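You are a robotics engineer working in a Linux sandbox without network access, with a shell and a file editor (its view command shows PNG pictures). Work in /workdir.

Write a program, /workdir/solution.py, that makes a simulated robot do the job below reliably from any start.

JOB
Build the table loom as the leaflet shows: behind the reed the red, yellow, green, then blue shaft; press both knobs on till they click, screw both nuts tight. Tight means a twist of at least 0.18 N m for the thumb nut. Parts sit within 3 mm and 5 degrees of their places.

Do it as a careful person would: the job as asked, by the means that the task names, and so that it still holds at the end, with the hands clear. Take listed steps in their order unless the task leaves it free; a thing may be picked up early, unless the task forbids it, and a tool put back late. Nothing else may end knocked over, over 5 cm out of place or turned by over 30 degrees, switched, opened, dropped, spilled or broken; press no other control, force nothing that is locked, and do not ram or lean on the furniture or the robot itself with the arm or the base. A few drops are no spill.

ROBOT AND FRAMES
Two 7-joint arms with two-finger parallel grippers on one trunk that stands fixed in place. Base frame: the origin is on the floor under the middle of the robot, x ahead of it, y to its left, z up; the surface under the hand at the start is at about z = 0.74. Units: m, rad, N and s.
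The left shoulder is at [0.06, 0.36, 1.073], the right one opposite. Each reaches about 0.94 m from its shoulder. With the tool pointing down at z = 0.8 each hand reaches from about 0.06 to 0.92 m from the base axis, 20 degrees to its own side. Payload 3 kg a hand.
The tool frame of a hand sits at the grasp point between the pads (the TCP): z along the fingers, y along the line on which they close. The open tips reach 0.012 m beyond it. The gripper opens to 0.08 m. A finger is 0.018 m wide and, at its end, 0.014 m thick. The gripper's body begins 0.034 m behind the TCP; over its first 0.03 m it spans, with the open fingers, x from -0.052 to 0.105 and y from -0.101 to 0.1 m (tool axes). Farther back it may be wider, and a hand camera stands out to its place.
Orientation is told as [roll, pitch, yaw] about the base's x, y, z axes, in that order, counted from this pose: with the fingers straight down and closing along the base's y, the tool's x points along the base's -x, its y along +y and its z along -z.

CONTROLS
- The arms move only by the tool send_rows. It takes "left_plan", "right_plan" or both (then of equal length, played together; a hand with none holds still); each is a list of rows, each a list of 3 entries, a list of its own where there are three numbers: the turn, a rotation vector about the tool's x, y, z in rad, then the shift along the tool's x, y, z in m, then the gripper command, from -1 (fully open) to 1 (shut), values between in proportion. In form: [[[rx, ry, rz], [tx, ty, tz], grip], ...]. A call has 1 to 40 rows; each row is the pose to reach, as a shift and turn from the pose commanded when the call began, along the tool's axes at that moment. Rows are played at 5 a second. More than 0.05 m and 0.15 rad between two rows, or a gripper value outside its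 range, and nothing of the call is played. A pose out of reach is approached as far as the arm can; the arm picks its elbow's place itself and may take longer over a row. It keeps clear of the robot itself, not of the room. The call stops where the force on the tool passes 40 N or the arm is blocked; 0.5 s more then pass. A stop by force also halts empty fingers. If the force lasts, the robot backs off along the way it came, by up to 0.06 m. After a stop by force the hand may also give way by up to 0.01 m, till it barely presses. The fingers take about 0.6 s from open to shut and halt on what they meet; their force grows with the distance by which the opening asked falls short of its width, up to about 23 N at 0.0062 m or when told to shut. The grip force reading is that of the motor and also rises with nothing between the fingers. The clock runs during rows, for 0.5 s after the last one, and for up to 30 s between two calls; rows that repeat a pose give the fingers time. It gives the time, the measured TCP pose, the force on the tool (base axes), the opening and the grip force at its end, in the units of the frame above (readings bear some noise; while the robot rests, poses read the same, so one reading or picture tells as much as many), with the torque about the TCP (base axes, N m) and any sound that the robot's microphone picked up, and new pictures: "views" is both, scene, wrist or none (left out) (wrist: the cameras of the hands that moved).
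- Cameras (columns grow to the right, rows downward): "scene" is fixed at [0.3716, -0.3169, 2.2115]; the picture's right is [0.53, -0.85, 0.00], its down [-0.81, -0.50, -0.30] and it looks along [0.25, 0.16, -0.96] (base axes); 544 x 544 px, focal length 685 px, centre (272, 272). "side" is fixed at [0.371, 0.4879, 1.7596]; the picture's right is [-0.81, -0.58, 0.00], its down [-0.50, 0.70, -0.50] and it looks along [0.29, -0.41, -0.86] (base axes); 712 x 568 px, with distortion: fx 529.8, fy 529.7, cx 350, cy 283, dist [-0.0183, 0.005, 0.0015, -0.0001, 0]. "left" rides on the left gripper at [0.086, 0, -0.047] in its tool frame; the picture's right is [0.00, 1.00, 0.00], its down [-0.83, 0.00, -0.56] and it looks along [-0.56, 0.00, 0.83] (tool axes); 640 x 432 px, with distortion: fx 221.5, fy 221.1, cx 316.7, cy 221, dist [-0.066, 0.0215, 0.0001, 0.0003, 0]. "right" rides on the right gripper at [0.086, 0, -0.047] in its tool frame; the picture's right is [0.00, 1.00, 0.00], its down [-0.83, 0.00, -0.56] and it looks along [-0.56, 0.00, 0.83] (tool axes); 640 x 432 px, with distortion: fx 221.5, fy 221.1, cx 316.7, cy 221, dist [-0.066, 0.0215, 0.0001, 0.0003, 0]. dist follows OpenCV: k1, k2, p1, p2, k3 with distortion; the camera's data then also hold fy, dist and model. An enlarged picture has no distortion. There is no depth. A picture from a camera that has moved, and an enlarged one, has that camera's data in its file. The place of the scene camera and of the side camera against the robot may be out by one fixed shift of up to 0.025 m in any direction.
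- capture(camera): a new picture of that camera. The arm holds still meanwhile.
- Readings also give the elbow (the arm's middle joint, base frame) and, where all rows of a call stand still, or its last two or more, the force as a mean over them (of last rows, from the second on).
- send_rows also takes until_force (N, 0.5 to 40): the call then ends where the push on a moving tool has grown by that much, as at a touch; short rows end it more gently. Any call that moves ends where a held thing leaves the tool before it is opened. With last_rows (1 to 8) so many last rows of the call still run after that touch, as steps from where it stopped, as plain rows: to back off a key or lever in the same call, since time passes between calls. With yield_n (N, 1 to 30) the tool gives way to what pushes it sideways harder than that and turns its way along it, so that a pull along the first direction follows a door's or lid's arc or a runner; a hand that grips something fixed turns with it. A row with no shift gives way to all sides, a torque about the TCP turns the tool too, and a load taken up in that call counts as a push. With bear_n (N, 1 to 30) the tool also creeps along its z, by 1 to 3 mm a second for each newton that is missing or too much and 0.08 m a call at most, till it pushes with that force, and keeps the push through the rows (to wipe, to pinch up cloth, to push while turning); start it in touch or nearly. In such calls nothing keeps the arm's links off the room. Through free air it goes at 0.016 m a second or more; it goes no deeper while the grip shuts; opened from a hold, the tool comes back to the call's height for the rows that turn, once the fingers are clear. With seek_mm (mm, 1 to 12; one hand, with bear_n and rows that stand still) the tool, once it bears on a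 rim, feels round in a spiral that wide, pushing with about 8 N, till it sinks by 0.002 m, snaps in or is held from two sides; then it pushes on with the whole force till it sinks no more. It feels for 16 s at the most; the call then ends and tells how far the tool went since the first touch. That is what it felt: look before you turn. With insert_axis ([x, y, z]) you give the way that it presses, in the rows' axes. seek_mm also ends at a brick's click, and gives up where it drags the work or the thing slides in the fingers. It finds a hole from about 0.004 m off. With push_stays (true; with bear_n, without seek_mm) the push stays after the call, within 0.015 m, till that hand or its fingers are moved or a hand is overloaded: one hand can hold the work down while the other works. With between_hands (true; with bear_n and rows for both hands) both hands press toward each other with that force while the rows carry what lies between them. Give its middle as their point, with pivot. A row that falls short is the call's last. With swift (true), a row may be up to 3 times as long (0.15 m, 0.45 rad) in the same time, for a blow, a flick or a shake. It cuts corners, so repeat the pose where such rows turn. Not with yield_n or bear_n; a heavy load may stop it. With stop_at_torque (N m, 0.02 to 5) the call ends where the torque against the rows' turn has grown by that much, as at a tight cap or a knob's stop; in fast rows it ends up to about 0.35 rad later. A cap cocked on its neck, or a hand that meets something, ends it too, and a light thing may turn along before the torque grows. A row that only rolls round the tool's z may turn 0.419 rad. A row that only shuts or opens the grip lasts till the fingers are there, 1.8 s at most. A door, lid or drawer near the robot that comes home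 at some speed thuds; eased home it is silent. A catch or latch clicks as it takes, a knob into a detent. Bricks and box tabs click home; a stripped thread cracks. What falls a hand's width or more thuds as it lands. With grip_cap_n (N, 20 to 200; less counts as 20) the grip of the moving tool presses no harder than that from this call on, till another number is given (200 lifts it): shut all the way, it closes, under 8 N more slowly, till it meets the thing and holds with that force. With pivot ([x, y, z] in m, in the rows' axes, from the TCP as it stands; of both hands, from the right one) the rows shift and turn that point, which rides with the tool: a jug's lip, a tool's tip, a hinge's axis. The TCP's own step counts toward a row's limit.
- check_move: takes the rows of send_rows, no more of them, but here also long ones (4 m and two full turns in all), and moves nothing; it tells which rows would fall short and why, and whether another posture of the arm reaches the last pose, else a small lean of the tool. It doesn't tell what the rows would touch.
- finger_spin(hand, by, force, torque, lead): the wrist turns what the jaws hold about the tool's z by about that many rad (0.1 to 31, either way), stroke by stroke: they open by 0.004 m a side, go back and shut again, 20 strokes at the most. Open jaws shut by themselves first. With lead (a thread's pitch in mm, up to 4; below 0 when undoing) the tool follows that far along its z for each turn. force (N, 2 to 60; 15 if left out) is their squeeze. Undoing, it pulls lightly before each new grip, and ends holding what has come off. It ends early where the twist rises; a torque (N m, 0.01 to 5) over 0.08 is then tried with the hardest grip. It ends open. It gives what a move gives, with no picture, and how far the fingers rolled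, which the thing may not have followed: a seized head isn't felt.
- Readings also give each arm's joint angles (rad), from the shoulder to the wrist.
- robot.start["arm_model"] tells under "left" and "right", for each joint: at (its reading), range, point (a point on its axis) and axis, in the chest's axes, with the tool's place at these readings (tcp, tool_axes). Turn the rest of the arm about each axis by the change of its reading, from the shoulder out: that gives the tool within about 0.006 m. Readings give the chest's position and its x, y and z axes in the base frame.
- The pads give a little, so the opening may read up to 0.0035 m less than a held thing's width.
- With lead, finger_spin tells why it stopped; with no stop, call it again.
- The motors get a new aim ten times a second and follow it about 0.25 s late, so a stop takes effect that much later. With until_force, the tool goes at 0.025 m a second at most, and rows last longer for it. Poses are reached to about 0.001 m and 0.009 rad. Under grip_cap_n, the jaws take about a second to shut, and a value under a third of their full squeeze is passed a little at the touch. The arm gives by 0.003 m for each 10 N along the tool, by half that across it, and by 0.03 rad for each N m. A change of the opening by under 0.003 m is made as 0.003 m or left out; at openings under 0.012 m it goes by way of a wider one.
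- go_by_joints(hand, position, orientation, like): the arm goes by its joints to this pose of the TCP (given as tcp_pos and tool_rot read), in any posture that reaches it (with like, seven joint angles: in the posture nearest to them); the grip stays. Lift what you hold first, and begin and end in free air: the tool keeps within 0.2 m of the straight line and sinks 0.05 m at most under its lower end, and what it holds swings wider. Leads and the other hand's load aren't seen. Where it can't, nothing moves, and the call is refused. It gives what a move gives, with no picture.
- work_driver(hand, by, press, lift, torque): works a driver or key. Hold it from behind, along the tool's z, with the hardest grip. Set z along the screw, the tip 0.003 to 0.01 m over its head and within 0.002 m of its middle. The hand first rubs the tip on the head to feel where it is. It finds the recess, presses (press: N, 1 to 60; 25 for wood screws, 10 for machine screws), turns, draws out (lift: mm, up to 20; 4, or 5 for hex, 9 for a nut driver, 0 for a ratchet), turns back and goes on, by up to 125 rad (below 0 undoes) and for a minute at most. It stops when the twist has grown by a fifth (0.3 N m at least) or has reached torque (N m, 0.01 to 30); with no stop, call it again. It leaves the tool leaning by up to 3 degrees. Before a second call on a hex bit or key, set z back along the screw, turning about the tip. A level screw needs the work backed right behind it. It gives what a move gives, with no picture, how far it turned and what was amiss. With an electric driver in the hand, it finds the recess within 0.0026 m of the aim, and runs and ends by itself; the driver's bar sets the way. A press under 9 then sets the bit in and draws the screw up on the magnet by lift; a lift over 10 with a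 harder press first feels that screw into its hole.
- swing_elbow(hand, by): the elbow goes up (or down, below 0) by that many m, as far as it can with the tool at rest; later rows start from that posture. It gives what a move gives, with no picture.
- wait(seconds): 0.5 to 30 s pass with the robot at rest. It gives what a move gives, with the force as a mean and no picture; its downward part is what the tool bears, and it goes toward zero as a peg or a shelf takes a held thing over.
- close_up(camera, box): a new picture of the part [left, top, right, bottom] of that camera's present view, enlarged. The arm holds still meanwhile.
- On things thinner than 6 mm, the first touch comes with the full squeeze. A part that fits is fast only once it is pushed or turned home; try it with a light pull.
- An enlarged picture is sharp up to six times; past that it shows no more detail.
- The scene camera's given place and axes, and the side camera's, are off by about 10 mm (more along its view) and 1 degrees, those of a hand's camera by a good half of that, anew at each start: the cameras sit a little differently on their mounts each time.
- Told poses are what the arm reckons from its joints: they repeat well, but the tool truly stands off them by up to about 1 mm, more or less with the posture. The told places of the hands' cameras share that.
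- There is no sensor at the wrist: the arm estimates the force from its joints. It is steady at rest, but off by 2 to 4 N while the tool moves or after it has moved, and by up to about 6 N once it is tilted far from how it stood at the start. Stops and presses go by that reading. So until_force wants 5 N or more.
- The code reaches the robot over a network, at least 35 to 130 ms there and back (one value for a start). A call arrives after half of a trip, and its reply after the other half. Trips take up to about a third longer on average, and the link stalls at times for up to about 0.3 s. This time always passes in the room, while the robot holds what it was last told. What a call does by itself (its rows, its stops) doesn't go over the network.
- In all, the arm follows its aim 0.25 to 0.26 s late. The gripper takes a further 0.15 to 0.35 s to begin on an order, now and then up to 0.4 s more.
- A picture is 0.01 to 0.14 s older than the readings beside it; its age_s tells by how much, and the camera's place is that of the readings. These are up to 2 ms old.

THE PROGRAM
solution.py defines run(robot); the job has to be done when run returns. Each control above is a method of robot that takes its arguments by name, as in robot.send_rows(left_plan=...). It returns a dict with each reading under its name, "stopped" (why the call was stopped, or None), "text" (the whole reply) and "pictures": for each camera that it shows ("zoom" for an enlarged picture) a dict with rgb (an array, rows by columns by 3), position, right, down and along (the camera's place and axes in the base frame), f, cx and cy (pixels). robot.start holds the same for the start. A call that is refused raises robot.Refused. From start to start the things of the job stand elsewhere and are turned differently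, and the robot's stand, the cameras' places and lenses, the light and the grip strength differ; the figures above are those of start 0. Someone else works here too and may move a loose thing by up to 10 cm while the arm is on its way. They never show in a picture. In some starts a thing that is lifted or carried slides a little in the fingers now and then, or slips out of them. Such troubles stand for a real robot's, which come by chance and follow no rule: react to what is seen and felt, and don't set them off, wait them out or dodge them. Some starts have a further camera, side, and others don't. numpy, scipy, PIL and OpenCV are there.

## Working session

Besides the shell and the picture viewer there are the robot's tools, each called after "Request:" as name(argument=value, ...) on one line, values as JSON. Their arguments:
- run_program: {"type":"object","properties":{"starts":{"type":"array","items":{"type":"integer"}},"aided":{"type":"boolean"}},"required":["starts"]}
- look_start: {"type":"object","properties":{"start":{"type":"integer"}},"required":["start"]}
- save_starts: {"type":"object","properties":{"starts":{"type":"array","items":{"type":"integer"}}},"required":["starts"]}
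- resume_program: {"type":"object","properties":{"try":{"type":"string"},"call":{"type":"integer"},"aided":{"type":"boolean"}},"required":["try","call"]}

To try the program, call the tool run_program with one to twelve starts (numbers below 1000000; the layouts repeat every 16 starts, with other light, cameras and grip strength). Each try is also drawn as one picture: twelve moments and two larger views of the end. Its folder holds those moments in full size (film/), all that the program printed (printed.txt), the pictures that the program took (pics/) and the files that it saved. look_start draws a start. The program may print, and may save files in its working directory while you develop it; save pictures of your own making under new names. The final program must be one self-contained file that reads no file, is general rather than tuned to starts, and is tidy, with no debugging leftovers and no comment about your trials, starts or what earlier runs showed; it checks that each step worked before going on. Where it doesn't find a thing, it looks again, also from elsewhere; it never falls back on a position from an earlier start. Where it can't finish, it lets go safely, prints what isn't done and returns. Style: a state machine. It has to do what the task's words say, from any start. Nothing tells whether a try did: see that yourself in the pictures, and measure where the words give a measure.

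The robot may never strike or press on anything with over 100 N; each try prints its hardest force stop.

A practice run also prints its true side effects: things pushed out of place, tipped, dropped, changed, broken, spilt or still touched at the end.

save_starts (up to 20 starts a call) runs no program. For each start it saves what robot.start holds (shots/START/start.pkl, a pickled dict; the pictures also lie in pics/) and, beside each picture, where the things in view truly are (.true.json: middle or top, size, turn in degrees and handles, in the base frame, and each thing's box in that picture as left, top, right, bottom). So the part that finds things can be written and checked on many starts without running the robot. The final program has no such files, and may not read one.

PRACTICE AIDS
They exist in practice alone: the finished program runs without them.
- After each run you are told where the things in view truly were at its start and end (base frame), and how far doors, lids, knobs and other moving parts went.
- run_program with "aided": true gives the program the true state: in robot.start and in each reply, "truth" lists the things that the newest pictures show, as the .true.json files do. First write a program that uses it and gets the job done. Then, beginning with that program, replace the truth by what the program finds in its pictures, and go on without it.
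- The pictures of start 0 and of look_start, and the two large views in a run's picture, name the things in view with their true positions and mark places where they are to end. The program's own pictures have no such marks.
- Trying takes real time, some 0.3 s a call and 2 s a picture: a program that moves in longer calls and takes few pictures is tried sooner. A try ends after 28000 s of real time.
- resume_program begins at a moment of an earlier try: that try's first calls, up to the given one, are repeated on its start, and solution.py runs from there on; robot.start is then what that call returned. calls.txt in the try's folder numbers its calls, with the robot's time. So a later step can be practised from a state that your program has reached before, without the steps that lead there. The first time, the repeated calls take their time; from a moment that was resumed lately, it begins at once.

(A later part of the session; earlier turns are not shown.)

```bash
cd /workdir && cat src/40_arm.py src/50_bench.py
```

```text
# ---------------------------------------------------------------- the arms

FINGERS_DOWN = np.diag([-1.0, 1.0, -1.0, 1.0])
FULL_OPEN = 0.08
SHUT = 0.0
WRIST_BACK, WRIST_ASIDE, WRIST_REACH = 0.207, 0.088, 0.715
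UPPER_ARM, FOREARM = 0.327, 0.393
FINGER = [(18, 13.5, (-6, 12)), (19, 17, (-11, -6)), (20, 21, (-18, -11)), (22, 26, (-34, -18))]
HAND_BODY = [
    block(40, 202, (-107, -34)), block((-52, 0), 36, (-85, -45)), block((72, 112), 30, (-86, -49)),
    block((0, 90), 20, (-110, -70)), block(96, 96, (-170, -107)), block(130, 130, (-270, -150))]


class Setback(Exception):
    """A step did not work out; the state machine may try it again."""


def finger_boxes(opening):
    gap = opening / 2 / MM
    return [block(wide, (s * gap, s * (gap + thick)), span) for s in (-1, 1) for wide, thick, span in FINGER]


def hand_boxes(opening):
    return np.array(finger_boxes(opening) + HAND_BODY)


def tool_at(point, yaw=0.0, tilt=0.0):
    """Fingers down, turned by yaw; a positive tilt leans them towards the camera's side."""
    return upright(*point, yaw) @ FINGERS_DOWN @ turn(y=tilt)


class Arm:
    """One arm with its gripper and camera."""

    def __init__(self, robot, name):
        self.robot, self.name = robot, name
        self.sign = 1 if name == "left" else -1
        start = robot.start
        self.shoulder = np.array(start["chest position"]) + start["arm_model"][name]["point"][1]
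        self.told = ""
        self.read(start)
        self.aim = self.pose
        self.opening = FULL_OPEN
        picture = start["pictures"][name]
        self.frame = np.array(picture["rgb"].shape[1::-1], float)
        self.optics = picture["f"], np.array([picture["cx"], picture["cy"]]), picture.get("dist", (0, 0))
        self.lens = inverse(self.pose) @ View(picture).told
        self.mount, self.white = np.eye(4), np.zeros(3)
        self.home = tool_at((0.36, 0.5 * self.sign, 1.1))
        self.load, self.held, self.other = None, None, None
        self.shunned = []

    def read(self, reply):
        name = self.name
        self.pose = shift(*reply[name + "_tcp_pos"])
        self.pose[:3, :3] = Rotation.from_euler("xyz", reply[name + "_tool_rot"]).as_matrix()
        self.pose = self.pose @ FINGERS_DOWN
        self.force = np.array(reply[name + "_ft_force"])
        self.torque = np.array(reply[name + "_wrist_torque"])
        self.width = reply[name + "_gripper_width"]
        self.told += reply["text"]
        return reply

    @property
    def point(self):
        return self.pose[:3, 3]

    def slack(self, pose):
        """How far a tool pose lies inside the arm's reach."""
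        span = pose[:3, 3] - WRIST_BACK * pose[:3, 2] - self.shoulder
        along = span @ pose[:3, 2]
        return WRIST_REACH - np.hypot(np.sqrt(span @ span - along ** 2) - WRIST_ASIDE, along)

    def limb(self, pose):
        """Boxes round the wrist and the forearm, with the elbow up, and the pose of their frame."""
        x, y, _ = apply(inverse(pose), self.shoulder)
        frame = pose @ turn(z=np.arctan2(y, x))
        wrist = np.array([WRIST_ASIDE, 0, -WRIST_BACK])
        span = self.shoulder - apply(frame, wrist)
        length, ahead = np.linalg.norm(span), unit(span)
        along = min(FOREARM, (length ** 2 + FOREARM ** 2 - UPPER_ARM ** 2) / (2 * length))
        to_elbow = along * ahead + np.sqrt(FOREARM ** 2 - along ** 2) * unit(UP - ahead * ahead[2])
        middles = wrist + np.outer([0, 0.25, 0.5], to_elbow @ frame[:3, :3])
        return middles[:, None] + block(100, 150, 100), frame

    def drawn_in(self, pose):
        """The pose itself or, if that is out of reach, the first one in reach on the way to the shoulder."""
        inward = unit((self.shoulder - pose[:3, 3]) * (1 - UP))
        for _ in range(8):
            pose = shift(*inward * max(0.0, -self.slack(pose))) @ pose
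        return pose

    def winding(self, pose):
        """How far the last joint stands from the middle of its range, and the yaw unwound to suit."""
        span = pose[:3, 3] - WRIST_BACK * pose[:3, 2] - self.shoulder
        middle = np.arctan2(span[1], span[0]) - self.sign * 45 * DEG
        wound = wrap(np.arctan2(-pose[0, 1], pose[1, 1]) - middle)
        return wound, middle + wound

    def between(self, a, b, step=0.04, swing=0.13):
        """Poses on the straight way from a to b, which yaw the way round that the wrist allows."""
        yaws = [self.winding(pose)[1] for pose in (a, b)]
        if apart(a, b)[1] < 30 * DEG:
            yaws[1] = yaws[0] + wrap(yaws[1] - yaws[0])
        leans = [turn(z=-yaw) @ pose for yaw, pose in zip(yaws, (a, b))]
        angle = np.hypot(yaws[1] - yaws[0], apart(*leans)[1])
        count = max(1, int(np.ceil(max(apart(a, b)[0] / step, angle / swing))))
        poses = []
        for share in np.arange(1, count + 1) / count:
            pose = turn(z=yaws[0] + share * (yaws[1] - yaws[0])) @ blend(*leans, share)
            pose[:3, 3] = a[:3, 3] + share * (b[:3, 3] - a[:3, 3])
            poses.append(pose)
        return poses

    def through(self, start, goals, **pace):
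        return [pose for a, b in zip([start] + list(goals), goals) for pose in self.between(a, b, **pace)]

    def plan(self, poses):
        steps = [untwist(inverse(self.aim) @ pose) for pose in poses]
        grip = float(np.clip(1 - 2 * self.opening / FULL_OPEN, -1, 1))
        return {self.name + "_plan": [[s[3:].tolist(), s[:3].tolist(), grip] for s in steps]}

    def play(self, poses, **options):
        """Sends poses as rows, counted from the last aim. Returns why the arm stopped, or None."""
        while poses:
            count = 1
            while count < min(40, len(poses)) and apart(self.aim, poses[count])[1] < 2.7:
                count += 1
            reply = self.read(self.robot.send_rows(**self.plan(poses[:count]), **options))
            self.other.read(reply)
            self.aim, poses = self.pose if reply["stopped"] else poses[count - 1], poses[count:]
            if self.load and self.width < 0.5 * GRASPS[self.load.kind.form].width:
                raise Setback(f"the {self.load.name} has slipped out of the fingers")
            if reply["stopped"]:
                return reply["stopped"]
        return None

    def go(self, *goals, step=0.04, **options):
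        """Moves through free air, taking out the error that the last move left."""
        self.aim = self.pose
        poses = self.through(self.pose, goals, step=step)
        stopped = self.play(poses + poses[-1:], **options)
        if not stopped and 0.002 < apart(self.pose, goals[-1])[0] < 0.03:
            self.aim = self.pose
            stopped = self.play([goals[-1]] * 2, **options)
        return stopped

    def centre(self, point, goal):
        """Shifts the tool until a point that rides with it lies on the z axis of goal, as nearly as the arm steps."""
        for _ in range(4):
            off = apply(inverse(goal) @ self.pose, point)[:2]
            if np.abs(off).max() < 0.0005:
                return
            self.play([shift(*goal[:3, :2] @ (-off * (np.abs(off) > 0.0003))) @ self.aim])

    def close_in(self, goal, force=10):
        """Goes the last way to a pose slowly. Returns why it stopped short, or None."""
        return self.play(self.between(self.aim, goal, step=0.005) + [goal], until_force=force)

    def jaws(self, opening, **options):
        self.opening = opening
        self.play([self.aim] * 2, **options)

    def spin(self, angle, pitch, torque):
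        """Turns what lies between the fingers. Returns how far they rolled and whether the twist stopped them."""
        reply = self.read(self.robot.finger_spin(hand=self.name, by=angle, lead=pitch / MM, torque=torque))
        self.aim, self.opening = self.pose, self.width
        return reply["fingers rolled"], "twist" in (reply["stopped"] or "")

    def unwind(self):
        """Goes home by the joints, into the posture that the arm had at the start."""
        angles = Rotation.from_matrix((self.home @ FINGERS_DOWN)[:3, :3]).as_euler("xyz")
        self.read(self.robot.go_by_joints(hand=self.name, position=self.home[:3, 3].tolist(), orientation=angles.tolist(),
                                          like=self.robot.start[self.name + "_joint angles"]))
        self.aim = self.pose

    def look(self, points, most=5.0):
        """An enlarged picture that holds the points as far as the camera sees them."""
        focal, centre, bend = self.optics
        seen = apply(inverse(self.pose @ self.lens @ self.mount), np.asarray(points))
        rays = np.clip(seen[:, :2] / np.maximum(seen[:, 2:], 0.01), -1.6, 1.6)
        square = np.sum(rays ** 2, 1, keepdims=True)
        pixels = rays * (1 + bend[0] * square + bend[1] * square ** 2) * focal + centre
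        low, high = np.clip([pixels.min(0) - 8, pixels.max(0) + 8], 0, self.frame)
        half = self.frame / 2 * np.clip(np.max((high - low) / self.frame), 1 / most, 1)
        middle = np.clip((low + high) / 2, half, self.frame - half)
        reply = self.robot.close_up(camera=self.name, box=np.r_[middle - half, middle + half].tolist())
        view = View(reply["pictures"]["zoom"], self.mount)
        view.white = self.white
        view.own = [(Shape(finger_boxes(self.width) + HAND_BODY[:1]), self.pose)]
        if self.load:
            view.load = [(self.load.shape, self.pose @ self.held)]
        return view


# ---------------------------------------------------------------- the loom and the bench

FRAME = ("side", "beam", "post", "top")


class Seat:
    """A place in the loom, in mm in the base's frame, for a kind of part.

    depth is the way from the first possible touch to the place; hosts name the seats that carry it.
    """

    def __init__(self, name, kind, at, depth, hosts=(), yaw=0, pitch=0, drop=0):
        self.name, self.kind, self.hosts = name, kind, hosts
        self.pose = upright(*np.array(at) * MM, yaw * DEG) @ turn(y=pitch * DEG)
        self.depth, self.drop = depth * MM, drop * MM
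        self.part = None


def leaflet():
    """The steps of the leaflet in their order; the seats within one step may be filled in any order."""
    ends = (("left", -1), ("right", 1))
    sides, posts = ("left side", "right side"), ("left post", "right post")
    rollers = (("cloth", -92), ("warp", 92))
    return [
        [Seat(end + " side", "side", (113 * s, 0, 10), 16, yaw=90) for end, s in ends],
        [Seat(use + " roller", use + " roller", (0, y, 79), 36, sides) for use, y in rollers],
        [Seat(use + " knob", "knob", (123, y, 79), 19, (use + " roller",), pitch=90) for use, y in rollers],
        [Seat(end + " beam", "beam", (0, y, 94), 10, sides) for end, y in (("front", -132), ("back", 132))],
        [Seat(end + " post", "post", (87 * s, 14, 10), 16, yaw=90 * s) for end, s in ends],
        *[[Seat(paint + " shaft", paint + " shaft", (0, 24 * k - 22, 62), 114, posts)] for k, paint in enumerate(SHAFT_ORDER)],
        [Seat("castle top", "castle top", (0, 14, 176), 28, posts)],
        [Seat(end + " nut", "nut", (91 * s, 14, 192), 12, (end + " post",), drop=6) for end, s in ends],
        [Seat("reed", "reed", (0, -58, 10), 16, drop=10.5)],
        [Seat("reed cap", "reed cap", (0, -58, 135), 10, ("reed",))],
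    ]


class Part:
    """One part of the loom, loose or in its seat."""

    def __init__(self, name, pose):
        self.name, self.kind, self.pose = name, KINDS[name], pose
        self.shape = self.kind.shape
        self.seat, self.place = None, None


class Bench:
    """What is known of the table and of the things on it."""

    def __init__(self, bounds, base):
        self.bounds = bounds
        (front, right), (_, left) = bounds / MM
        self.table = Shape([block((front, 2000), (right, left), (TABLE_Z / MM - 100, TABLE_Z / MM))]), np.eye(4)
        self.base = Part("base", base)
        self.base.place = np.eye(4)
        self.parts, self.stands = [self.base], []
        self.free = np.zeros([len(np.arange(low, high, GRAIN)) for low, high in bounds.T], bool)

    def named(self, name):
        return [part for part in self.parts if part.name == name]

    def hosts(self, seat):
        return [part for part in self.parts if part.seat and part.seat.name in seat.hosts]

    def actual(self, seat, place):
        """Where a place in the base's frame is to be found, as the hosts of its seat stand."""
        moved = [inverse(self.base.pose) @ host.pose @ inverse(host.place) for host in self.hosts(seat)]
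        if len(moved) == 2:
            mouth = apply(place, seat.depth * UP)
            touch = np.array([(host.place[0, 3], *mouth[1:]) for host in self.hosts(seat)])
            off = np.array([apply(change, point) for change, point in zip(moved, touch)]) - touch
            yaw = (off[1, 1] - off[0, 1]) / (touch[1, 0] - touch[0, 0])
            moved = [shift(*mouth + off.mean(0)) @ turn(z=yaw) @ shift(*-mouth)]
        return self.base.pose @ (moved or [np.eye(4)])[0] @ place

    def frame(self):
        """The base with the fitted parts that have next to no play in it."""
        return [self.base] + [part for part in self.parts if part.seat and part.kind.form in FRAME]

    def whole(self):
        return Group([(part.shape, part.place) for part in self.frame()])

    def unfitted(self):
        return self.solids(self.base, *(part for part in self.parts if part.seat))

    def loose(self, name):
        return [part for part in self.named(name) if not part.seat]

    def lacking(self):
        return [name for name, kind in KINDS.items() if len(self.named(name)) < kind.count]

    def solids(self, *but):
        return [(part.shape, part.pose) for part in self.parts if part not in but] + self.stands

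    def room(self, *but):
        return Room(self.solids(*but) + [self.table])

    def add(self, name, pose):
        part = Part(name, pose)
        self.parts.append(part)
        stand = STANDS.get(part.kind.form)
        if stand and all(apart(pose, known)[0] > 0.02 for _, known in self.stands):
            self.stands.append((stand, pose))
        return part

    def workplace(self):
        """Where the base is to stand: square at the table's front, beside the stands."""
        yaw = np.sign(yaw_of(self.base.pose)) * np.pi / 2
        beside = max(apply(pose, shape.corners)[:, 1].max() for shape, pose in self.stands)
        return upright(self.bounds[0, 0] + 0.095, beside + 0.19, TABLE_Z, yaw)

    def move_base(self, pose):
        """The base is found at pose, and with it all that is fitted."""
        change = pose @ inverse(self.base.pose)
        for part in self.parts:
            if part.seat or part is self.base:
                part.pose = change @ part.pose

    def cells(self, solids, margin=0.0):
        """The cells of the table's map that lie under solids, or under the hull of each group of them."""
        covered = np.zeros(self.free.shape, np.uint8)
        for group in solids:
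            hull = cv2.convexHull(np.vstack([footprint(shape, pose, self.bounds[0]) for shape, pose in group]))
            cv2.fillConvexPoly(covered, hull, 1)
            cv2.polylines(covered, [hull], True, 1, 1 + 2 * int(margin / GRAIN))
        return covered > 0
```

```bash
cd /workdir && cat src/60_plan.py src/70_hands.py
```

```text
# ---------------------------------------------------------------- choosing hand and grip

class Grasp:
    """How a form of part may be held: across its width, at a height and an offset along it (mm), with a tilt."""

    def __init__(self, width, heights, offsets=(0,), tilts=(0,), leans=(0,), spins=2, rolls=(0,), places=(shift(),)):
        self.width = width * MM
        self.leans = np.array(leans) * DEG
        self.spins = [turn(z=2 * np.pi * k / spins) @ turn(x=roll * DEG) for k in range(spins) for roll in rolls]
        self.grips = []
        for (rank, height), offset, tilt in itertools.product(enumerate(heights), offsets, tilts):
            cost = 0.3 * rank + (offset / 30) ** 2 + (tilt / 25) ** 2
            for place, yaw in itertools.product(places, (0, np.pi)[:1 + (spins == 1)]):
                self.grips.append((cost, place @ tool_at((offset * MM, 0, height * MM), yaw, tilt * DEG)))


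def both_ways(*values):
    return (0,) + tuple(sign * value for value in values for sign in (1, -1))


GRASPS = {
    "base": Grasp(36.6, (25.5, 28), both_ways(18, 32), both_ways(10, 20, 30), spins=1,
                  places=pair(lambda s: upright(0.1167 * s, 0.014, 0, 90 * DEG))),
    "side": Grasp(16, (88, 94), both_ways(15), both_ways(10, 20, 30, 38)),
    "post": Grasp(22, (157, 164), both_ways(14, 28, 40), both_ways(10, 20, 30, 40, 48), both_ways(8), spins=1),
    "beam": Grasp(16, (16, 19), both_ways(20, 40), both_ways(10, 20, 30)),
    "top": Grasp(44, (14.5, 17), both_ways(20, 40), both_ways(10, 20, 30)),
    "cap": Grasp(22, (27, 28.5), both_ways(20, 40), both_ways(10, 20, 30)),
    "shaft": Grasp(6, (101, 104), (-12,), both_ways(10), both_ways(4, 8, 12, 16)),
    "reed": Grasp(8, (139,), both_ways(15, 30), both_ways(10), both_ways(6, 12, 16, 20, 24)),
    "roller": Grasp(31, (1, 4, 7), both_ways(15), both_ways(10, 20), spins=1, rolls=both_ways(10, 12, 14, 16)),
    "knob": Grasp(33, (17, 19), (0,), (0, 15, 30, 40, 45, 50), spins=24),
    "nut": Grasp(25, (14.5, 16.5), (0,), both_ways(15, 30), spins=12),
}
FINGER_ROOM = (0.009, 0.006, 0.0035)
BACK_OFF = 0.07
MOST_WINDING = 148 * DEG


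def raised(pose, height):
    return shift(z=height) @ pose


def backed(tool, way):
    return tool @ shift(z=-way)


def strain(arm, room, tools, opening):
    """What it costs to have the hand at all of these poses; infinite where it cannot be there."""
    slack = min(arm.slack(tool) for tool in tools)
    wound = abs(arm.winding(tools[0])[0])
    slant = np.arccos(min(1, -tools[0][2, 2]))
    if slack < 0 or wound > MOST_WINDING or slant > 56 * DEG:
        return np.inf
    cost = 2 * np.exp(-slack / 0.015) + (wound / MOST_WINDING) ** 6 + slant ** 2
    for pose in arm.shunned:
        distance, angle = apart(pose, tools[0])
        cost += 6 * np.exp(-(distance / 0.15) ** 2 - (angle / 0.3) ** 2)
    hand = hand_boxes(opening)
    for wanted, placed in ((0.002, [(hand, tool) for tool in tools]), (0.004, [(np.array(HAND_BODY), tools[0])]),
                           (0.01, [arm.limb(tools[0])])):
        gap = 5 * wanted
        for boxes, pose in placed:
            gap = room.gap(boxes, pose, gap)
            if gap < 0:
                return np.inf
        cost += 3 * np.exp(-gap / wanted)
    return cost


class Move:
    """One hand takes a part by a grip and brings it to a goal: a seat or a free spot."""

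    def __init__(self, cost, arm, part, grip, taking, putting, place, seat=None):
        self.cost, self.arm, self.part, self.grip, self.seat = cost, arm, part, grip, seat
        self.spin, self.lean, self.opening = taking
        self.goal, self.place, self.origin = putting, place, None
        self.attempts = 0

    def tool(self):
        return taking_tool(self.part.pose, self.grip, self.spin, self.lean)


def taking_tool(pose, grip, spin, lean):
    """The tool's pose on a standing part. With a lean the fingers pinch it at a slant, and deeper, as it will sag."""
    return pose @ spin @ shift(*grip[:3, 3] - 0.035 * lean ** 2 * UP) @ turn(x=lean) @ shift(*-grip[:3, 3]) @ grip


def best_taking(arm, bench, part, pose, grip):
    """The cheapest way to take a part that stands at pose: its cost, and spin, lean and opening."""
    grasp, best = GRASPS[part.kind.form], (np.inf, None)
    others = bench.solids(part) + [bench.table]
    for spin in grasp.spins:
        room = None
        for lean in grasp.leans:
            tool = taking_tool(pose, grip, spin, lean)
            tools = [tool, backed(tool, 0.02), backed(tool, 0.045), raised(tool, 0.02)]
            if min(arm.slack(t) for t in tools) < 0 or (lean / 0.15) ** 2 > best[0]:
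                continue
            room = room or Room(others + [(part.shape, pose @ spin)])
            for spare in FINGER_ROOM:
                opening = grasp.width + 2 * spare + 0.024 * abs(np.sin(lean))
                cost = strain(arm, room, tools, opening) + (lean / 0.15) ** 2
                if cost < best[0]:
                    best = cost, (spin, lean, opening)
    return best


def best_putting(arm, bench, part, goal, grip, seat=None):
    """The cheapest way to put a held part at goal: its cost, and the goal as the part is to be turned."""
    grasp, best = GRASPS[part.kind.form], (np.inf, None)
    if seat and part.name == "nut" and grip[2, 2] > -0.999:
        return best
    if seat and part.name == "knob" and goal[1, 2] * arm.sign < 0:
        return best
    room, (drop, depth) = bench.room(part), (seat.drop, seat.depth) if seat else (0, 0.01)
    for spin in grasp.spins:
        tools = [goal @ spin @ shift(z=way) @ grip for way in (drop, (drop + depth) / 2, depth + 0.01)]
        cost = strain(arm, room, tools + [backed(tools[0], 0.03)], grasp.width + 2 * FINGER_ROOM[-1])
        if cost < best[0]:
            best = cost, goal @ spin
    return best


def ways_to_put(arms, bench, part, goal, seat=None):
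    """All pairs of hand and grip with which a part can be put at goal."""
    options = []
    for arm, (cost, grip) in itertools.product(arms, GRASPS[part.kind.form].grips):
        extra, putting = best_putting(arm, bench, part, goal, grip, seat)
        if putting is not None:
            options.append((cost + extra, arm, grip, putting))
    return sorted(options, key=lambda option: option[0])


def best_move(bench, part, pose, options, seat=None):
    """The cheapest of the options by which the part can also be taken from pose, or None."""
    best = None
    for cost, arm, grip, putting in options:
        if best and cost >= best.cost:
            break
        extra, taking = best_taking(arm, bench, part, pose, grip)
        if taking and (not best or cost + extra < best.cost):
            best = Move(cost + extra, arm, part, grip, taking, putting, inverse(bench.base.pose) @ putting, seat)
    return best


def vantages(arm, room, mouth):
    """Poses of the tool on one level: over the mouth of a seat, then where the camera sees past the load."""
    part, spots = arm.load, [(0, 0)]
    if not part.kind.round:
        eye = (inverse(arm.held) @ arm.lens)[:3, 3]
        along = np.sign(eye[0]) * (min(part.shape.bounds[1, 0], 0.115) + 0.02 - abs(eye[0]))
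        half, top = part.shape.bounds[1, 1:]
        aside = np.clip(half * (eye[2] + 0.035) / (eye[2] - top) + 0.015, 0.045, 0.075)
        spots += [(along, side * aside) for side in (-1, 1)]
    hand = hand_boxes(arm.width)
    for level in np.arange(0.035, 0.2, 0.015):
        tools = [arm.drawn_in(mouth @ shift(*spot, level) @ inverse(arm.held)) for spot in spots]
        way = arm.through(tools[0], tools[1:] + tools[:1], step=0.015)
        if all(min(room.gap(hand, tool), room.gap(part.shape.filled, tool @ arm.held)) > 0.012 for tool in way):
            break
    return tools


def backing_tool(arm, bench, roller):
    """Where shut fingers stand against the short end of a roller's axle."""
    end = upright(*apply(roller.pose, np.array([-0.123, 0, 0])), yaw_of(bench.base.pose))
    tools = [end @ turn(x=lean) @ turn(y=-5 * DEG) @ tool_at((-0.009, 0, 0.003), yaw)
             for yaw in (0, np.pi) for lean in np.array(both_ways(10, 20, 30)) * DEG]
    room = bench.room()
    return min(tools, key=lambda tool: strain(arm, room, [shift(*-0.005 * end[:3, 0]) @ tool], SHUT))


def spots_to_park(bench, part, keep_clear=()):
    """Upright poses on the free table, with room around them, nearest to the part first."""
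    grain, margin = 0.03, 0.022
    blocked = ~bench.free | bench.cells([[solid] for solid in bench.solids(part)], margin)
    blocked |= bench.cells(keep_clear, margin)
    blocked[:5], blocked[:, :10], blocked[:, -10:] = True, True, True
    front, right = bench.bounds[0] + (0.012 + part.shape.bounds[1, 1], 0.0)
    yaws = [0] if part.kind.round else np.arange(0, np.pi * (1 + part.kind.flips), np.pi / 4)
    poses = [upright(x, y, TABLE_Z, yaw) for x in np.arange(front, 0.9, grain)
             for y in np.arange(right, bench.bounds[1, 1], grain) for yaw in yaws]
    for pose in sorted(poses, key=lambda pose: apart(pose, part.pose)[0]):
        corners = apply(pose, part.shape.corners)[:, :2]
        if np.all((corners > bench.bounds[0]) & (corners < bench.bounds[1])):
            if not (bench.cells([[(part.shape, pose)]]) & blocked).any():
                yield pose


def parking_move(arms, bench, part, onward=None, keep_clear=()):
    """A move to a free spot; with onward, to one from which one of these ways to a seat can follow."""
    best, found = None, 0
    for spot in spots_to_park(bench, part, keep_clear):
        second = best_move(bench, part, spot, onward) if onward else None
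        if onward and not second:
            continue
        first = best_move(bench, part, part.pose, ways_to_put(arms, bench, part, spot))
        if first:
            first.cost += (second.cost if second else 0) + 4 * apart(spot, part.pose)[0]
            best, found = min(first, best or first, key=lambda move: move.cost), found + 1
            if found == 12:
                break
    return best


def setting_up(arms, bench):
    """The next move towards having the base where the hands reach all of the loom; None once it is there."""
    base, goal = bench.base, bench.workplace()
    distance, angle = apart(base.pose, goal)
    if any(part.seat for part in bench.parts) or (distance < 0.015 and angle < 3 * DEG):
        return None
    way = [[(base.shape, base.pose), (base.shape, goal)]]
    swept = bench.cells(way, 0.008)
    for part in bench.parts:
        if part is not base and (bench.cells([[(part.shape, part.pose)]]) & swept).any():
            move = parking_move(arms, bench, part, keep_clear=way)
            break
    else:
        move = best_move(bench, base, base.pose, ways_to_put(arms, bench, base, goal))
    if not move:
        raise Setback("the base cannot be drawn within reach")
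    return move


def next_move(arms, bench, seats):
    """A move for one of the seats: for the hardest one that a part can go to directly, else to a spot on the way."""
    direct, relays = [], []
    for seat in seats:
        parts = bench.loose(seat.kind)
        if not parts:
            continue
        options = ways_to_put(arms, bench, parts[0], bench.base.pose @ seat.pose, seat)
        moves = list(filter(None, (best_move(bench, part, part.pose, options, seat) for part in parts)))
        direct += sorted(moves, key=lambda move: move.cost)[:1]
        relays += [(part, options) for part in parts if options]
    if direct:
        return max(direct, key=lambda move: move.cost)
    for part, options in relays:
        move = parking_move(arms, bench, part, options)
        if move:
            return move
    raise Setback(f"no hand can bring the {seats[0].name} to its place")


# ---------------------------------------------------------------- moving about and looking

CARRY_ROOM = 0.03
SURE = 0.45


def patch(y, half, xs=(0.45, 1.05)):
    """The corners of a strip across the table."""
    return [(x, y + side * half, TABLE_Z) for x in xs for side in (-1, 1)]


class Hands:
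    """Both arms at the bench: their ways through free air and what their cameras find."""

    def __init__(self, robot):
        self.robot = robot
        self.arms = [Arm(robot, name) for name in HANDS]
        self.arms[0].other, self.arms[1].other = self.arms[::-1]
        self.bench, self.lost = None, None

    def route(self, arm, goal):
        """The lowest way up, across and down that keeps hand and load clear of the known things."""
        if not self.bench:
            return [goal]
        room, hand = self.bench.room(arm.load), hand_boxes(arm.width)

        def gap(tool):
            gaps = [room.gap(hand, tool), room.gap(*arm.limb(tool))]
            if arm.load:
                gaps.append(room.gap(arm.load.shape.filled, tool @ arm.held))
            return min(gaps)

        start, best = arm.pose, (-np.inf, None)
        ends = gap(start), gap(goal)
        for level in min(start[2, 3], goal[2, 3]) + np.arange(0, 0.42, 0.03):
            tops = [arm.drawn_in(raised(end, max(0, level - end[2, 3]))) for end in (start, goal)]
            legs = ((start, tops[0], ends[0]), (*tops, CARRY_ROOM), (tops[1], goal, ends[1]))
            lack = min(gap(tool) - min(needed, CARRY_ROOM) for a, b, needed in legs
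                       for tool in arm.between(a, b, step=0.02))
            if lack > best[0] + 0.001:
                best = lack, tops + [goal]
            if lack > -0.002:
                break
        return best[1]

    def travel(self, arm, goal):
        """Takes a hand to a pose in free air, after sending the other one out of the way."""
        idle = arm.other
        if apart(idle.pose, idle.home)[0] > 0.05:
            self.cross(idle, idle.home)
        self.cross(arm, goal)

    def cross(self, arm, goal):
        if apart(arm.pose, goal)[0] < 0.03 and apart(arm.pose, goal)[1] < 0.1:
            stopped = arm.go(goal, step=0.015)
        else:
            stopped = arm.go(*self.route(arm, goal), step=0.035 if arm.load else 0.045)
        distance, angle = apart(arm.pose, goal)
        if stopped or distance > 0.01 or angle > 0.08:
            arm.shunned.append(goal)
            raise Setback(f"the {arm.name} hand did not get to its place: {stopped or 'out of reach'}")

    def squeeze(self, arm, way):
        """Moves one hand by a short way and the other by as much against it. Returns the force between them."""
        goals = {arm: shift(*way) @ arm.aim, arm.other: shift(*-way) @ arm.other.aim}
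        plans = [hand.plan([goal] * 2) for hand, goal in goals.items()]
        reply = self.robot.send_rows(**plans[0], **plans[1])
        for hand, goal in goals.items():
            hand.read(reply)
            hand.aim = hand.pose if reply["stopped"] else goal
        return (arm.other.force - arm.force) @ unit(way) / 2

    def look_from_above(self, y, half=0.2):
        """A view straight down on a strip of the table, by the nearer hand."""
        arm = self.arms[int(y < 0)]
        self.travel(arm, arm.drawn_in(tool_at((0.72, y, 1.16), np.pi, 28 * DEG)))
        return arm.look(patch(y, half))

    def look_from_front(self, y, half=0.22):
        arm = self.arms[int(y < 0)]
        self.travel(arm, arm.drawn_in(tool_at((0.6, y, 1.13))))
        return arm.look(patch(y, half))

    def look_over(self, part):
        """Views of the loom and of one part in it, from above and from two sides."""
        base, (x, y, _) = self.bench.base, part.pose[:3, 3]
        arm, views = self.arms[int(y < base.pose[1, 3] + 0.05)], []
        for ahead, yaw in ((-0.02, 0), (0.02, np.pi)):
            self.travel(arm, arm.drawn_in(tool_at((x + ahead, y, 1.03), yaw * -arm.sign)))
            views += [arm.look(apply(base.pose @ shift(z=0.08), 1.1 * base.shape.corners))]
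            views += [] if part is base else self.study(arm, part.shape, part.pose)
        return views

    def find_table(self, aside):
        """Looks over the table with both cameras. Returns its bounds and about where the base lies."""
        views = []
        for arm in self.arms:
            y = 0.25 * arm.sign + aside
            self.cross(arm, tool_at((0.6, y, 1.13)))
            wide = arm.look(patch(y, 0.7))
            arm.white = wide.white = table_white(wide)
            views += [wide, arm.look(patch(y, 0.22))]
        bounds = table_bounds(views)
        return bounds, rough_place(views, KINDS["base"], bounds)

    def calibrate(self, arm, base):
        """Learns how a camera sits on its hand by looking at the base from four sides. Returns the base's pose."""
        shape, s, views = SHAPES["base"], arm.sign, []
        corners = apply(base @ shift(z=0.02), shape.corners * 1.08)
        for x, y, z, yaw, tilt in ((-0.14, -0.03, 1.0, 60, 0), (-0.1, 0, 1.0, 0, 0), (-0.1, 0.04, 1.0, -90, 0),
                                   (-0.09, 0.02, 1.02, -175, 22)):
            self.travel(arm, arm.drawn_in(tool_at((base[0, 3] + x, base[1, 3] + y * s, z), yaw * s * DEG, tilt * DEG)))
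            views.append(arm.look(corners))
        for guess in (base, rough_place(views, KINDS["base"], base[:2, 3] + [[-0.12], [0.12]])):
            if guess is not None:
                fits = [calibrate(views, shape, guess @ turn(z=flip)) for flip in (0, np.pi)]
                mount, pose, merit = max(fits, key=lambda fit: fit[2])
                if merit > 0.72:
                    arm.mount = mount
                    return pose
        raise Setback(f"the {arm.name} camera does not make out the base")

    def sweep(self, bounds, aside=0.0):
        """Views of the whole table from above and from the front."""
        right, left = bounds[:, 1] + (0.26, -0.16)
        ys = np.linspace(left, right, 5) + aside
        views = []
        for strip in (ys[ys >= 0], ys[ys < 0][::-1]):
            views += [self.look_from_above(y) for y in strip[::-1]]
            views += [self.look_from_front(y) for y in strip[::2]]
        return views

    def spot(self, views, name, bounds=None):
        """Enters in the bench those parts of a kind that it lacks and that the views show."""
        bench, kind = self.bench, KINDS[name]
        if len(bench.named(name)) < kind.count:
            for merit, pose in candidates(views, kind, bench.bounds if bounds is None else bounds, bench.solids()):
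                fixed = [solid for solid in bench.solids() if solid[0] is not STANDS.get(kind.form)]
                clear = Room(fixed).gap(kind.shape.filled, pose) > -0.006
                if merit > SURE and clear and len(bench.named(name)) < kind.count:
                    bench.add(name, pose)
        return len(bench.named(name)) == kind.count

    def find_base(self, views):
        """Looks for the base, with what is fitted in it, about where it was. Tells whether it is found."""
        bench, base = self.bench, self.bench.base
        wide = base.pose[:2, 3] + np.array([[-1], [1]]) * (0.12 + base.kind.margin)
        room = np.ones(plan_view(views[0], views[0].tone, wide, 0)[1].shape, bool)
        guesses = [base.pose] + [pose for view in views for _, pose in propose(view, base.kind, wide, room, 2)]
        fits = []
        for guess in guesses:
            guess = guess @ turn(z=np.pi * (guess[:3, 0] @ base.pose[:3, 0] < 0))
            fits.append(settle(views, bench.whole(), guess, standing(base.shape, 0.008), bench.unfitted()))
        pose, merit = max(fits, key=lambda fit: fit[1])
        note("found base", merit, inverse(base.pose) @ pose, views, [(base.shape, pose)])
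        if merit > SURE:
            bench.move_base(pose)
        return merit > SURE

    def study(self, arm, shape, pose):
        """Views of a solid: the whole of it and, where it is long, each end enlarged."""
        views = [arm.look(apply(pose, shape.corners + 0.012 * np.sign(shape.corners - shape.bounds.mean(0))))]
        if shape.bounds[1, 0] > 0.05:
            for end in shape.bounds[:, 0]:
                near = np.c_[np.clip(shape.corners[:, 0], end - 0.06, end + 0.06), shape.corners[:, 1:]]
                views.append(arm.look(apply(pose, near)))
        return views

    def feel(self, arm, views):
        """Measures how the load sits between the fingers. Returns how well it is seen."""
        part, best = arm.load, (None, -1)
        others, views = self.bench.solids(part), [copy.copy(view) for view in views]
        for view in views:
            view.load = []
        for play in (0.0005, 0.003, 0.009):
            spread = np.array([play, 0.0003, play, 0.002, 10 * play, 0.003 * (not part.kind.round)])
            fit = settle(views, part.shape, arm.pose @ arm.held, spread, others, inverse(arm.held)[:3, 3])
            best = fit if fit[1] > best[1] + 0.08 else best
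            if best[1] > 0.85:
                break
        note("held", best[1], inverse(arm.pose @ arm.held) @ best[0] if best[1] else None)
        if best[1] > SURE:
            arm.held = inverse(arm.pose) @ best[0]
        part.pose = arm.pose @ arm.held
        return best[1]

    def gauge(self, views, seat):
        """Measures where the base and the hosts of a seat stand."""
        bench, base = self.bench, self.bench.base
        loads = [arm.load for arm in self.arms]
        spread = np.array([0.004, 0.004, 0.001, 0.003, 0.003, 0.02])
        pose, merit = settle(views, bench.whole(), base.pose, spread, bench.solids(*bench.frame(), *loads))
        note("base", merit, inverse(base.pose) @ pose)
        if merit < SURE:
            self.lost = base
            raise Setback("the loom is not where it was")
        bench.move_base(pose)
        for host in bench.hosts(seat):
            spread = np.array([0.0025 if host.kind.form == "roller" else 0.0005, 0.0005, 0.0003, 0.012, 0.002, 0.004])
            pose, seen = settle(views, host.shape, base.pose @ host.place, spread, bench.solids(host, *loads))
            note("host", seen, inverse(base.pose @ host.place) @ pose)
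            host.pose = pose if seen > SURE else host.pose

    def examine(self, views, part):
        """Measures a fitted part. Returns its pose, if it is seen, and whether that is in its place."""
        bench, best = self.bench, (None, SURE - 0.1)
        goal = bench.actual(part.seat, part.place)
        for play in (0.002, 0.008):
            spread = np.array([play, 0.001, play, 0.012, 0.02, 0.006])
            if part.kind.round:
                spread = np.array([0.001, 0.001, play, 0.003, 0.003, 0])
            fit = settle(views, part.shape, goal, spread, bench.solids(part))
            best = fit if fit[1] > best[1] + 0.1 else best
        pose = best[0]
        note("examine", part.seat.name, best[1], None if pose is None else inverse(goal) @ pose, views, [(part.shape, goal if pose is None else pose)])
        if pose is None:
            return None, False
        middle = part.shape.bounds.mean(0)
        return pose, np.linalg.norm(apply(inverse(goal) @ pose, middle) - middle) < 0.003 and apart(goal, pose)[1] < 3 * DEG
```

```bash
cd /workdir && cat src/90_machine.py
```

```text
# ---------------------------------------------------------------- the state machine

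NUDGES = MM * np.array([(0, 0)] + sorted(itertools.product(both_ways(1.2, 2.4, 3.6), both_ways(0.8, 1.6)),
                                         key=lambda nudge: np.hypot(nudge[0], 2 * nudge[1])))
MOST_SETBACKS = 14
THREAD_PITCH = 0.001
NUT_TORQUE = 0.3


class Builder(Hands):
    """Each state is a method that does one step, checks it and returns the name of the next state.

    A step that fails raises Setback, which leads to the state recover.
    """

    def __init__(self, robot):
        super().__init__(robot)
        self.steps = leaflet()
        self.move = None
        self.setbacks = 0

    def run(self, state="survey"):
        while state != "done":
            try:
                state = getattr(self, state)()
            except (Setback, self.robot.Refused) as trouble:
                print("Setback:", trouble)
                self.setbacks += 1
                state = "recover" if self.setbacks <= MOST_SETBACKS else "give_up"

    @property
    def aside(self):
        """How far to shift the points of view, so that a second look differs from the first."""
        return (0, 0.08, -0.08)[self.setbacks % 3]

    def open_seats(self):
        return [[seat for seat in step if not seat.part] for step in self.steps if not all(seat.part for seat in step)]

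    def let_go(self, arm, opening):
        arm.load = None
        arm.jaws(opening)
        arm.go(arm.drawn_in(backed(arm.pose, BACK_OFF)), step=0.015)

    # ---- finding things

    def survey(self):
        bounds, base = self.find_table(self.aside)
        if base is None:
            raise Setback("the base is not in sight")
        for arm in self.arms[::-1]:
            base = self.calibrate(arm, base)
        views = self.sweep(bounds)
        bounds[0, 0] = table_bounds(views)[0, 0]
        self.bench = Bench(bounds, base)
        self.take_stock(views)
        if self.bench.lacking():
            self.take_stock(views + self.sweep(bounds, 0.08))
        return "choose"

    def take_stock(self, views):
        bench = self.bench
        for name in bench.lacking():
            self.spot(views, name)
        bench.free = bare(views, bench.bounds, TABLE_Z) | bench.cells([[solid] for solid in bench.solids()], 0.025)
        note("stock", bench.lacking(), views[:9], bench.solids())

    def search(self):
        bench, part = self.bench, self.lost
        if part:
            if part is not bench.base and part in bench.parts:
                bench.parts.remove(part)
            y = part.pose[1, 3] + self.aside
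            views = [self.look_from_above(y), self.look_from_front(y)]
            if part is not bench.base:
                near = np.clip(part.pose[:2, 3] + [[-0.13], [0.13]], *bench.bounds)
                found = self.spot(views, part.name, near)
                note("search", found, views, bench.solids())
            elif not self.find_base(views):
                raise Setback("the base is not in sight")
            self.lost = None
            if not bench.lacking():
                return "choose"
        self.take_stock(self.sweep(bench.bounds, self.aside))
        seats = self.open_seats()[0]
        if not any(bench.loose(seat.kind) for seat in seats):
            raise Setback(f"no {seats[0].kind} is in sight")
        return "choose"

    def choose(self):
        bench, steps = self.bench, self.open_seats()
        self.move = None
        if not steps:
            return "inspect"
        if self.lost or not any(bench.loose(seat.kind) for seat in steps[0]):
            return "search"
        self.move = setting_up(self.arms, bench) or next_move(self.arms, bench, steps[0])
        return "sight"

    # ---- fetching a part

    def sight(self):
        move, bench = self.move, self.bench
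        arm, part = move.arm, move.part
        arm.opening = move.opening
        self.travel(arm, arm.drawn_in(backed(move.tool(), BACK_OFF)))
        views = self.study(arm, part.shape, part.pose)
        pose, merit = locate(views, part.kind, part.pose, bench.solids(part))
        note("sight", merit, inverse(part.pose) @ pose, views, [(part.shape, pose)])
        if merit < SURE:
            self.lost = part
            raise Setback(f"the {part.name} is not where it was")
        part.pose = move.origin = pose
        return "take"

    def take(self):
        move = self.move
        arm, part, tool = move.arm, move.part, move.tool()
        self.lost = part
        if arm.go(backed(tool, 0.028), step=0.02, until_force=15) or arm.close_in(tool):
            raise Setback(f"the fingers met something on their way to the {part.name}")
        arm.jaws(SHUT)
        note("take", arm.width * 1e3, inverse(tool) @ arm.pose)
        if not -0.0025 < arm.width - GRASPS[part.kind.form].width < 0.0025 + 0.01 * abs(move.lean):
            arm.jaws(move.opening)
            raise Setback(f"the {part.name} is not between the fingers")
        slid = twist(untwist(inverse(tool) @ arm.pose) * (1, 0, 1, 0, 1, 0))
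        self.lost, arm.load, arm.held = None, part, inverse(move.grip @ slid)
        return "draw" if part is self.bench.base else "carry"

    def draw(self):
        move = self.move
        arm, base = move.arm, move.part
        arm.held = inverse(arm.pose) @ base.pose
        stopped = arm.go(move.goal @ inverse(arm.held), step=0.008, until_force=25)
        note("draw", arm.width * 1e3, stopped, arm.force)
        base.pose, self.lost = arm.pose @ arm.held, base
        self.let_go(arm, move.opening)
        if stopped:
            raise Setback("the base has met something")
        return "search"

    def carry(self):
        move = self.move
        arm, part = move.arm, move.part
        arm.go(raised(arm.pose, 0.025), step=0.008)
        way = (move.seat.depth if move.seat else 0) + 0.012
        self.travel(arm, move.goal @ shift(z=way) @ move.grip)
        note("carry", arm.width * 1e3)
        return "park" if not move.seat else "brace" if part.name == "knob" else "aim"

    def park(self):
        move = self.move
        arm, part = move.arm, move.part
        self.feel(arm, [arm.look(apply(arm.pose @ arm.held, 1.3 * part.shape.corners))])
        arm.close_in(move.goal @ inverse(arm.held))
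        part.pose = move.goal
        note("park", inverse(move.goal) @ arm.pose @ arm.held, arm.force)
        self.let_go(arm, move.opening)
        return "choose"

    # ---- setting a part into its seat

    def aim(self):
        move, bench = self.move, self.bench
        arm, part, seat = move.arm, move.part, move.seat
        mouth, views = move.goal @ shift(z=seat.depth), []
        ends = part.shape.bounds[:, 0].clip(-0.11, 0.11) * (not part.kind.round)
        over, *aside = vantages(arm, bench.room(part), mouth)
        arm.go(over, step=0.025)
        for tool in aside or [over]:
            arm.go(tool, step=0.025)
            views.append(arm.look(apply(bench.base.pose @ shift(z=0.05), 2 * bench.base.shape.corners)))
            self.feel(arm, views[-1:])
            views += [arm.look(apply(mouth, around((x, 0, 0), 0.035))) for x in np.unique(ends)]
        self.gauge(views, seat)
        note("aim", views, [(p.shape, p.pose) for p in bench.parts if p.place is not None])
        move.goal = bench.actual(seat, move.place)
        note("goal", inverse(bench.base.pose @ move.place) @ move.goal)
        arm.go(over, move.goal @ shift(z=seat.depth + 0.02) @ inverse(arm.held), step=0.025)
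        return "insert"

    def height(self):
        """How far the load still is from its place, along the axis of its seat."""
        arm = self.move.arm
        return (inverse(self.move.goal) @ arm.pose @ arm.held)[2, 3]

    def poise(self):
        """Holds the load just outside its seat; each further attempt tries another spot nearby."""
        move = self.move
        arm = move.arm
        if move.attempts == len(NUDGES):
            raise Setback(f"the {move.seat.name} does not go in")
        goal = move.goal @ shift(*NUDGES[move.attempts])
        move.attempts += 1
        arm.go(goal @ shift(z=move.seat.depth + 0.003) @ inverse(arm.held), step=0.008)
        arm.centre(arm.held[:3, 3], goal)
        note("over", inverse(move.goal) @ arm.pose @ arm.held)

    def withdraw(self):
        move = self.move
        move.arm.go(shift(*move.goal[:3, 2] * (move.seat.depth + 0.004 - self.height())) @ move.arm.pose, step=0.005)

    def sink(self, level):
        """Lowers the load along the seat's axis to a level above its place. Returns how far its higher end lags."""
        move = self.move
        arm, part = move.arm, move.part
        stopped = arm.close_in(shift(*move.goal[:3, 2] * (level - 0.0005 - self.height())) @ arm.aim, 7)
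        self.feel(arm, [arm.look(apply(arm.pose @ arm.held, part.shape.corners))])
        ends = apply(inverse(move.goal) @ part.pose, part.shape.bounds * (1, 0, 0))[:, 2]
        note("sink", bool(stopped), inverse(move.goal) @ part.pose, ends * 1e3, arm.force)
        return ends.max() - level

    def insert(self):
        move = self.move
        seat = move.seat
        self.poise()
        started = max(seat.depth - 0.006, seat.drop)
        if self.sink(started) > 0.003 or (started > seat.drop + 0.001 and self.sink(seat.drop) > 0.005):
            self.withdraw()
            return "aim" if move.attempts % 4 == 1 else "insert"
        return "screw" if move.part.name == "nut" else "release"

    def screw(self):
        move = self.move
        arm, way = move.arm, move.seat.drop
        arm.load, self.lost, stops = None, move.part, 0
        for _ in range(7):
            rolled, stopped = arm.spin(5 * np.pi, THREAD_PITCH, NUT_TORQUE)
            note("spin", rolled, stopped, inverse(move.goal) @ arm.pose @ arm.held, arm.width * 1e3)
            way, stops = max(0, way - rolled / (2 * np.pi) * THREAD_PITCH), (stops + 1) * stopped
            if stops == 2:
                self.lost = None
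                return "release"
            arm.go(shift(*apply(move.goal, move.grip[:3, 3] + way * UP) - arm.point) @ arm.pose, step=0.005)
        raise Setback(f"the {move.seat.name} does not get tight")

    # ---- pressing a knob on

    def brace(self):
        move, bench = self.move, self.bench
        helper, (roller,) = move.arm.other, bench.hosts(move.seat)
        helper.opening = SHUT
        outward = -bench.base.pose[:3, 0]
        self.cross(helper, raised(shift(*0.012 * outward) @ backing_tool(helper, bench, roller), 0.08))
        views = [helper.look(apply(bench.base.pose, 2 * bench.base.shape.corners)),
                 helper.look(apply(roller.pose, roller.shape.corners))]
        self.gauge(views, move.seat)
        note("brace", views, [(p.shape, p.pose) for p in bench.parts if p.place is not None])
        tool = backing_tool(helper, bench, roller)
        helper.go(shift(*0.008 * outward) @ tool, step=0.02)
        helper.close_in(tool, 6)
        note("braced", inverse(tool) @ helper.pose, helper.force)
        return "align"

    def align(self):
        move, bench = self.move, self.bench
        arm, part, seat = move.arm, move.part, move.seat
        goal = bench.actual(seat, move.place)
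        eye = (inverse(arm.held) @ arm.lens)[:2, 3]
        aside = -unit(eye) * max(np.linalg.norm(eye), 0.025)
        arm.go(goal @ shift(*aside, seat.depth + 0.01) @ inverse(arm.held), step=0.012)
        self.feel(arm, [arm.look(apply(arm.pose @ arm.held, 1.3 * part.shape.corners))])
        views = [arm.look(apply(goal, around((0, 0, 0.01), 0.016)))]
        stub, merit = settle(views, STUB, goal, np.array([0.004, 0.004, 0.001, 0, 0, 0]))
        note("stub", merit, inverse(goal) @ stub, views, [(STUB, stub)])
        move.goal = stub if merit > SURE else goal
        return "press"

    def press(self):
        move = self.move
        arm, seat, inward = move.arm, move.seat, -move.goal[:3, 2]
        helper = arm.other
        self.poise()
        arm.told = ""
        arm.close_in(shift(*inward * (seat.depth + 0.001)) @ arm.aim, 6)
        force = 0
        for _ in range(24):
            if "snap" in arm.told or force > (34 if self.height() < 0.011 else 9):
                break
            force = self.squeeze(arm, 0.0015 * inward)
            note("push", inverse(move.goal) @ arm.pose @ arm.held, force, (arm.point - helper.point) @ inward * 1e3)
        if "snap" not in arm.told:
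            self.squeeze(arm, -0.0003 * max(force, 1) * inward)
            self.withdraw()
            return "align"
        arm.load = None
        self.squeeze(arm, -0.0003 * max(force, 1) * inward)
        arm.jaws(0.042)
        helper.go(shift(*inward * 0.012) @ helper.pose, step=0.01)
        self.cross(helper, helper.home)
        return "release"

    # ---- checking the work

    def release(self):
        move = self.move
        arm, part, seat = move.arm, move.part, move.seat
        part.pose, part.seat, part.place, seat.part = move.goal, seat, move.place, part
        self.let_go(arm, max(arm.width, GRASPS[part.kind.form].width + 2 * FINGER_ROOM[-1]))
        return "check"

    def check(self):
        move, bench = self.move, self.bench
        arm, part = move.arm, move.part
        pose, home = (None, False) if part.name == "knob" else self.examine(self.study(arm, part.shape, part.pose), part)
        if not home:
            views = self.look_over(part)
            self.gauge(views, part.seat)
            pose, home = self.examine(views, part)
        if not home:
            name, part.seat.part, part.seat, part.place = part.seat.name, None, None, None
            part.pose, self.lost = (part.pose, part) if pose is None else (pose, None)
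            raise Setback(f"the {name} does not sit in its place")
        part.pose = bench.actual(part.seat, part.place)
        return "choose"

    def inspect(self):
        bench = self.bench
        views = self.look_over(bench.base)
        self.gauge(views, self.steps[0][0])
        for part in bench.parts:
            if part.seat:
                pose, home = self.examine(views, part)
                if pose is not None and not home:
                    print(f"Not done: the {part.seat.name} is out of its place.")
        for arm in self.arms:
            self.cross(arm, arm.home)
        print("All steps of the leaflet are done.")
        return "done"

    # ---- after a setback

    def clear_hands(self):
        """Puts back what a hand still holds and takes both hands away from the work."""
        move = self.move
        for arm in sorted(self.arms, key=lambda arm: arm.load is not None):
            part = arm.load
            if part and arm.width < 0.5 * GRASPS[part.kind.form].width:
                part.pose, self.lost, arm.load = arm.pose @ arm.held, part, None
            elif part:
                if part is not self.bench.base:
                    self.travel(arm, raised(move.origin @ move.spin @ inverse(arm.held), 0.03))
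                    arm.close_in(move.tool() if move.lean else move.origin @ move.spin @ inverse(arm.held))
                    part.pose = move.origin
                self.let_go(arm, move.opening)
            if apart(arm.pose, arm.home)[0] > 0.05:
                if arm.point[2] < 1.0:
                    arm.go(arm.drawn_in(backed(arm.pose, 0.04)), step=0.01)
                try:
                    self.cross(arm, arm.home)
                except Setback:
                    arm.unwind()

    def recover(self):
        self.clear_hands()
        return "choose" if self.bench else "survey"

    def give_up(self):
        try:
            self.clear_hands()
        except (Setback, self.robot.Refused) as trouble:
            print("The hands are not clear:", trouble)
        print("Not done:", ", ".join(seat.name for step in self.open_seats() for seat in step) or "the last look")
        return "done"


def run(robot):
    Builder(robot).run()
```

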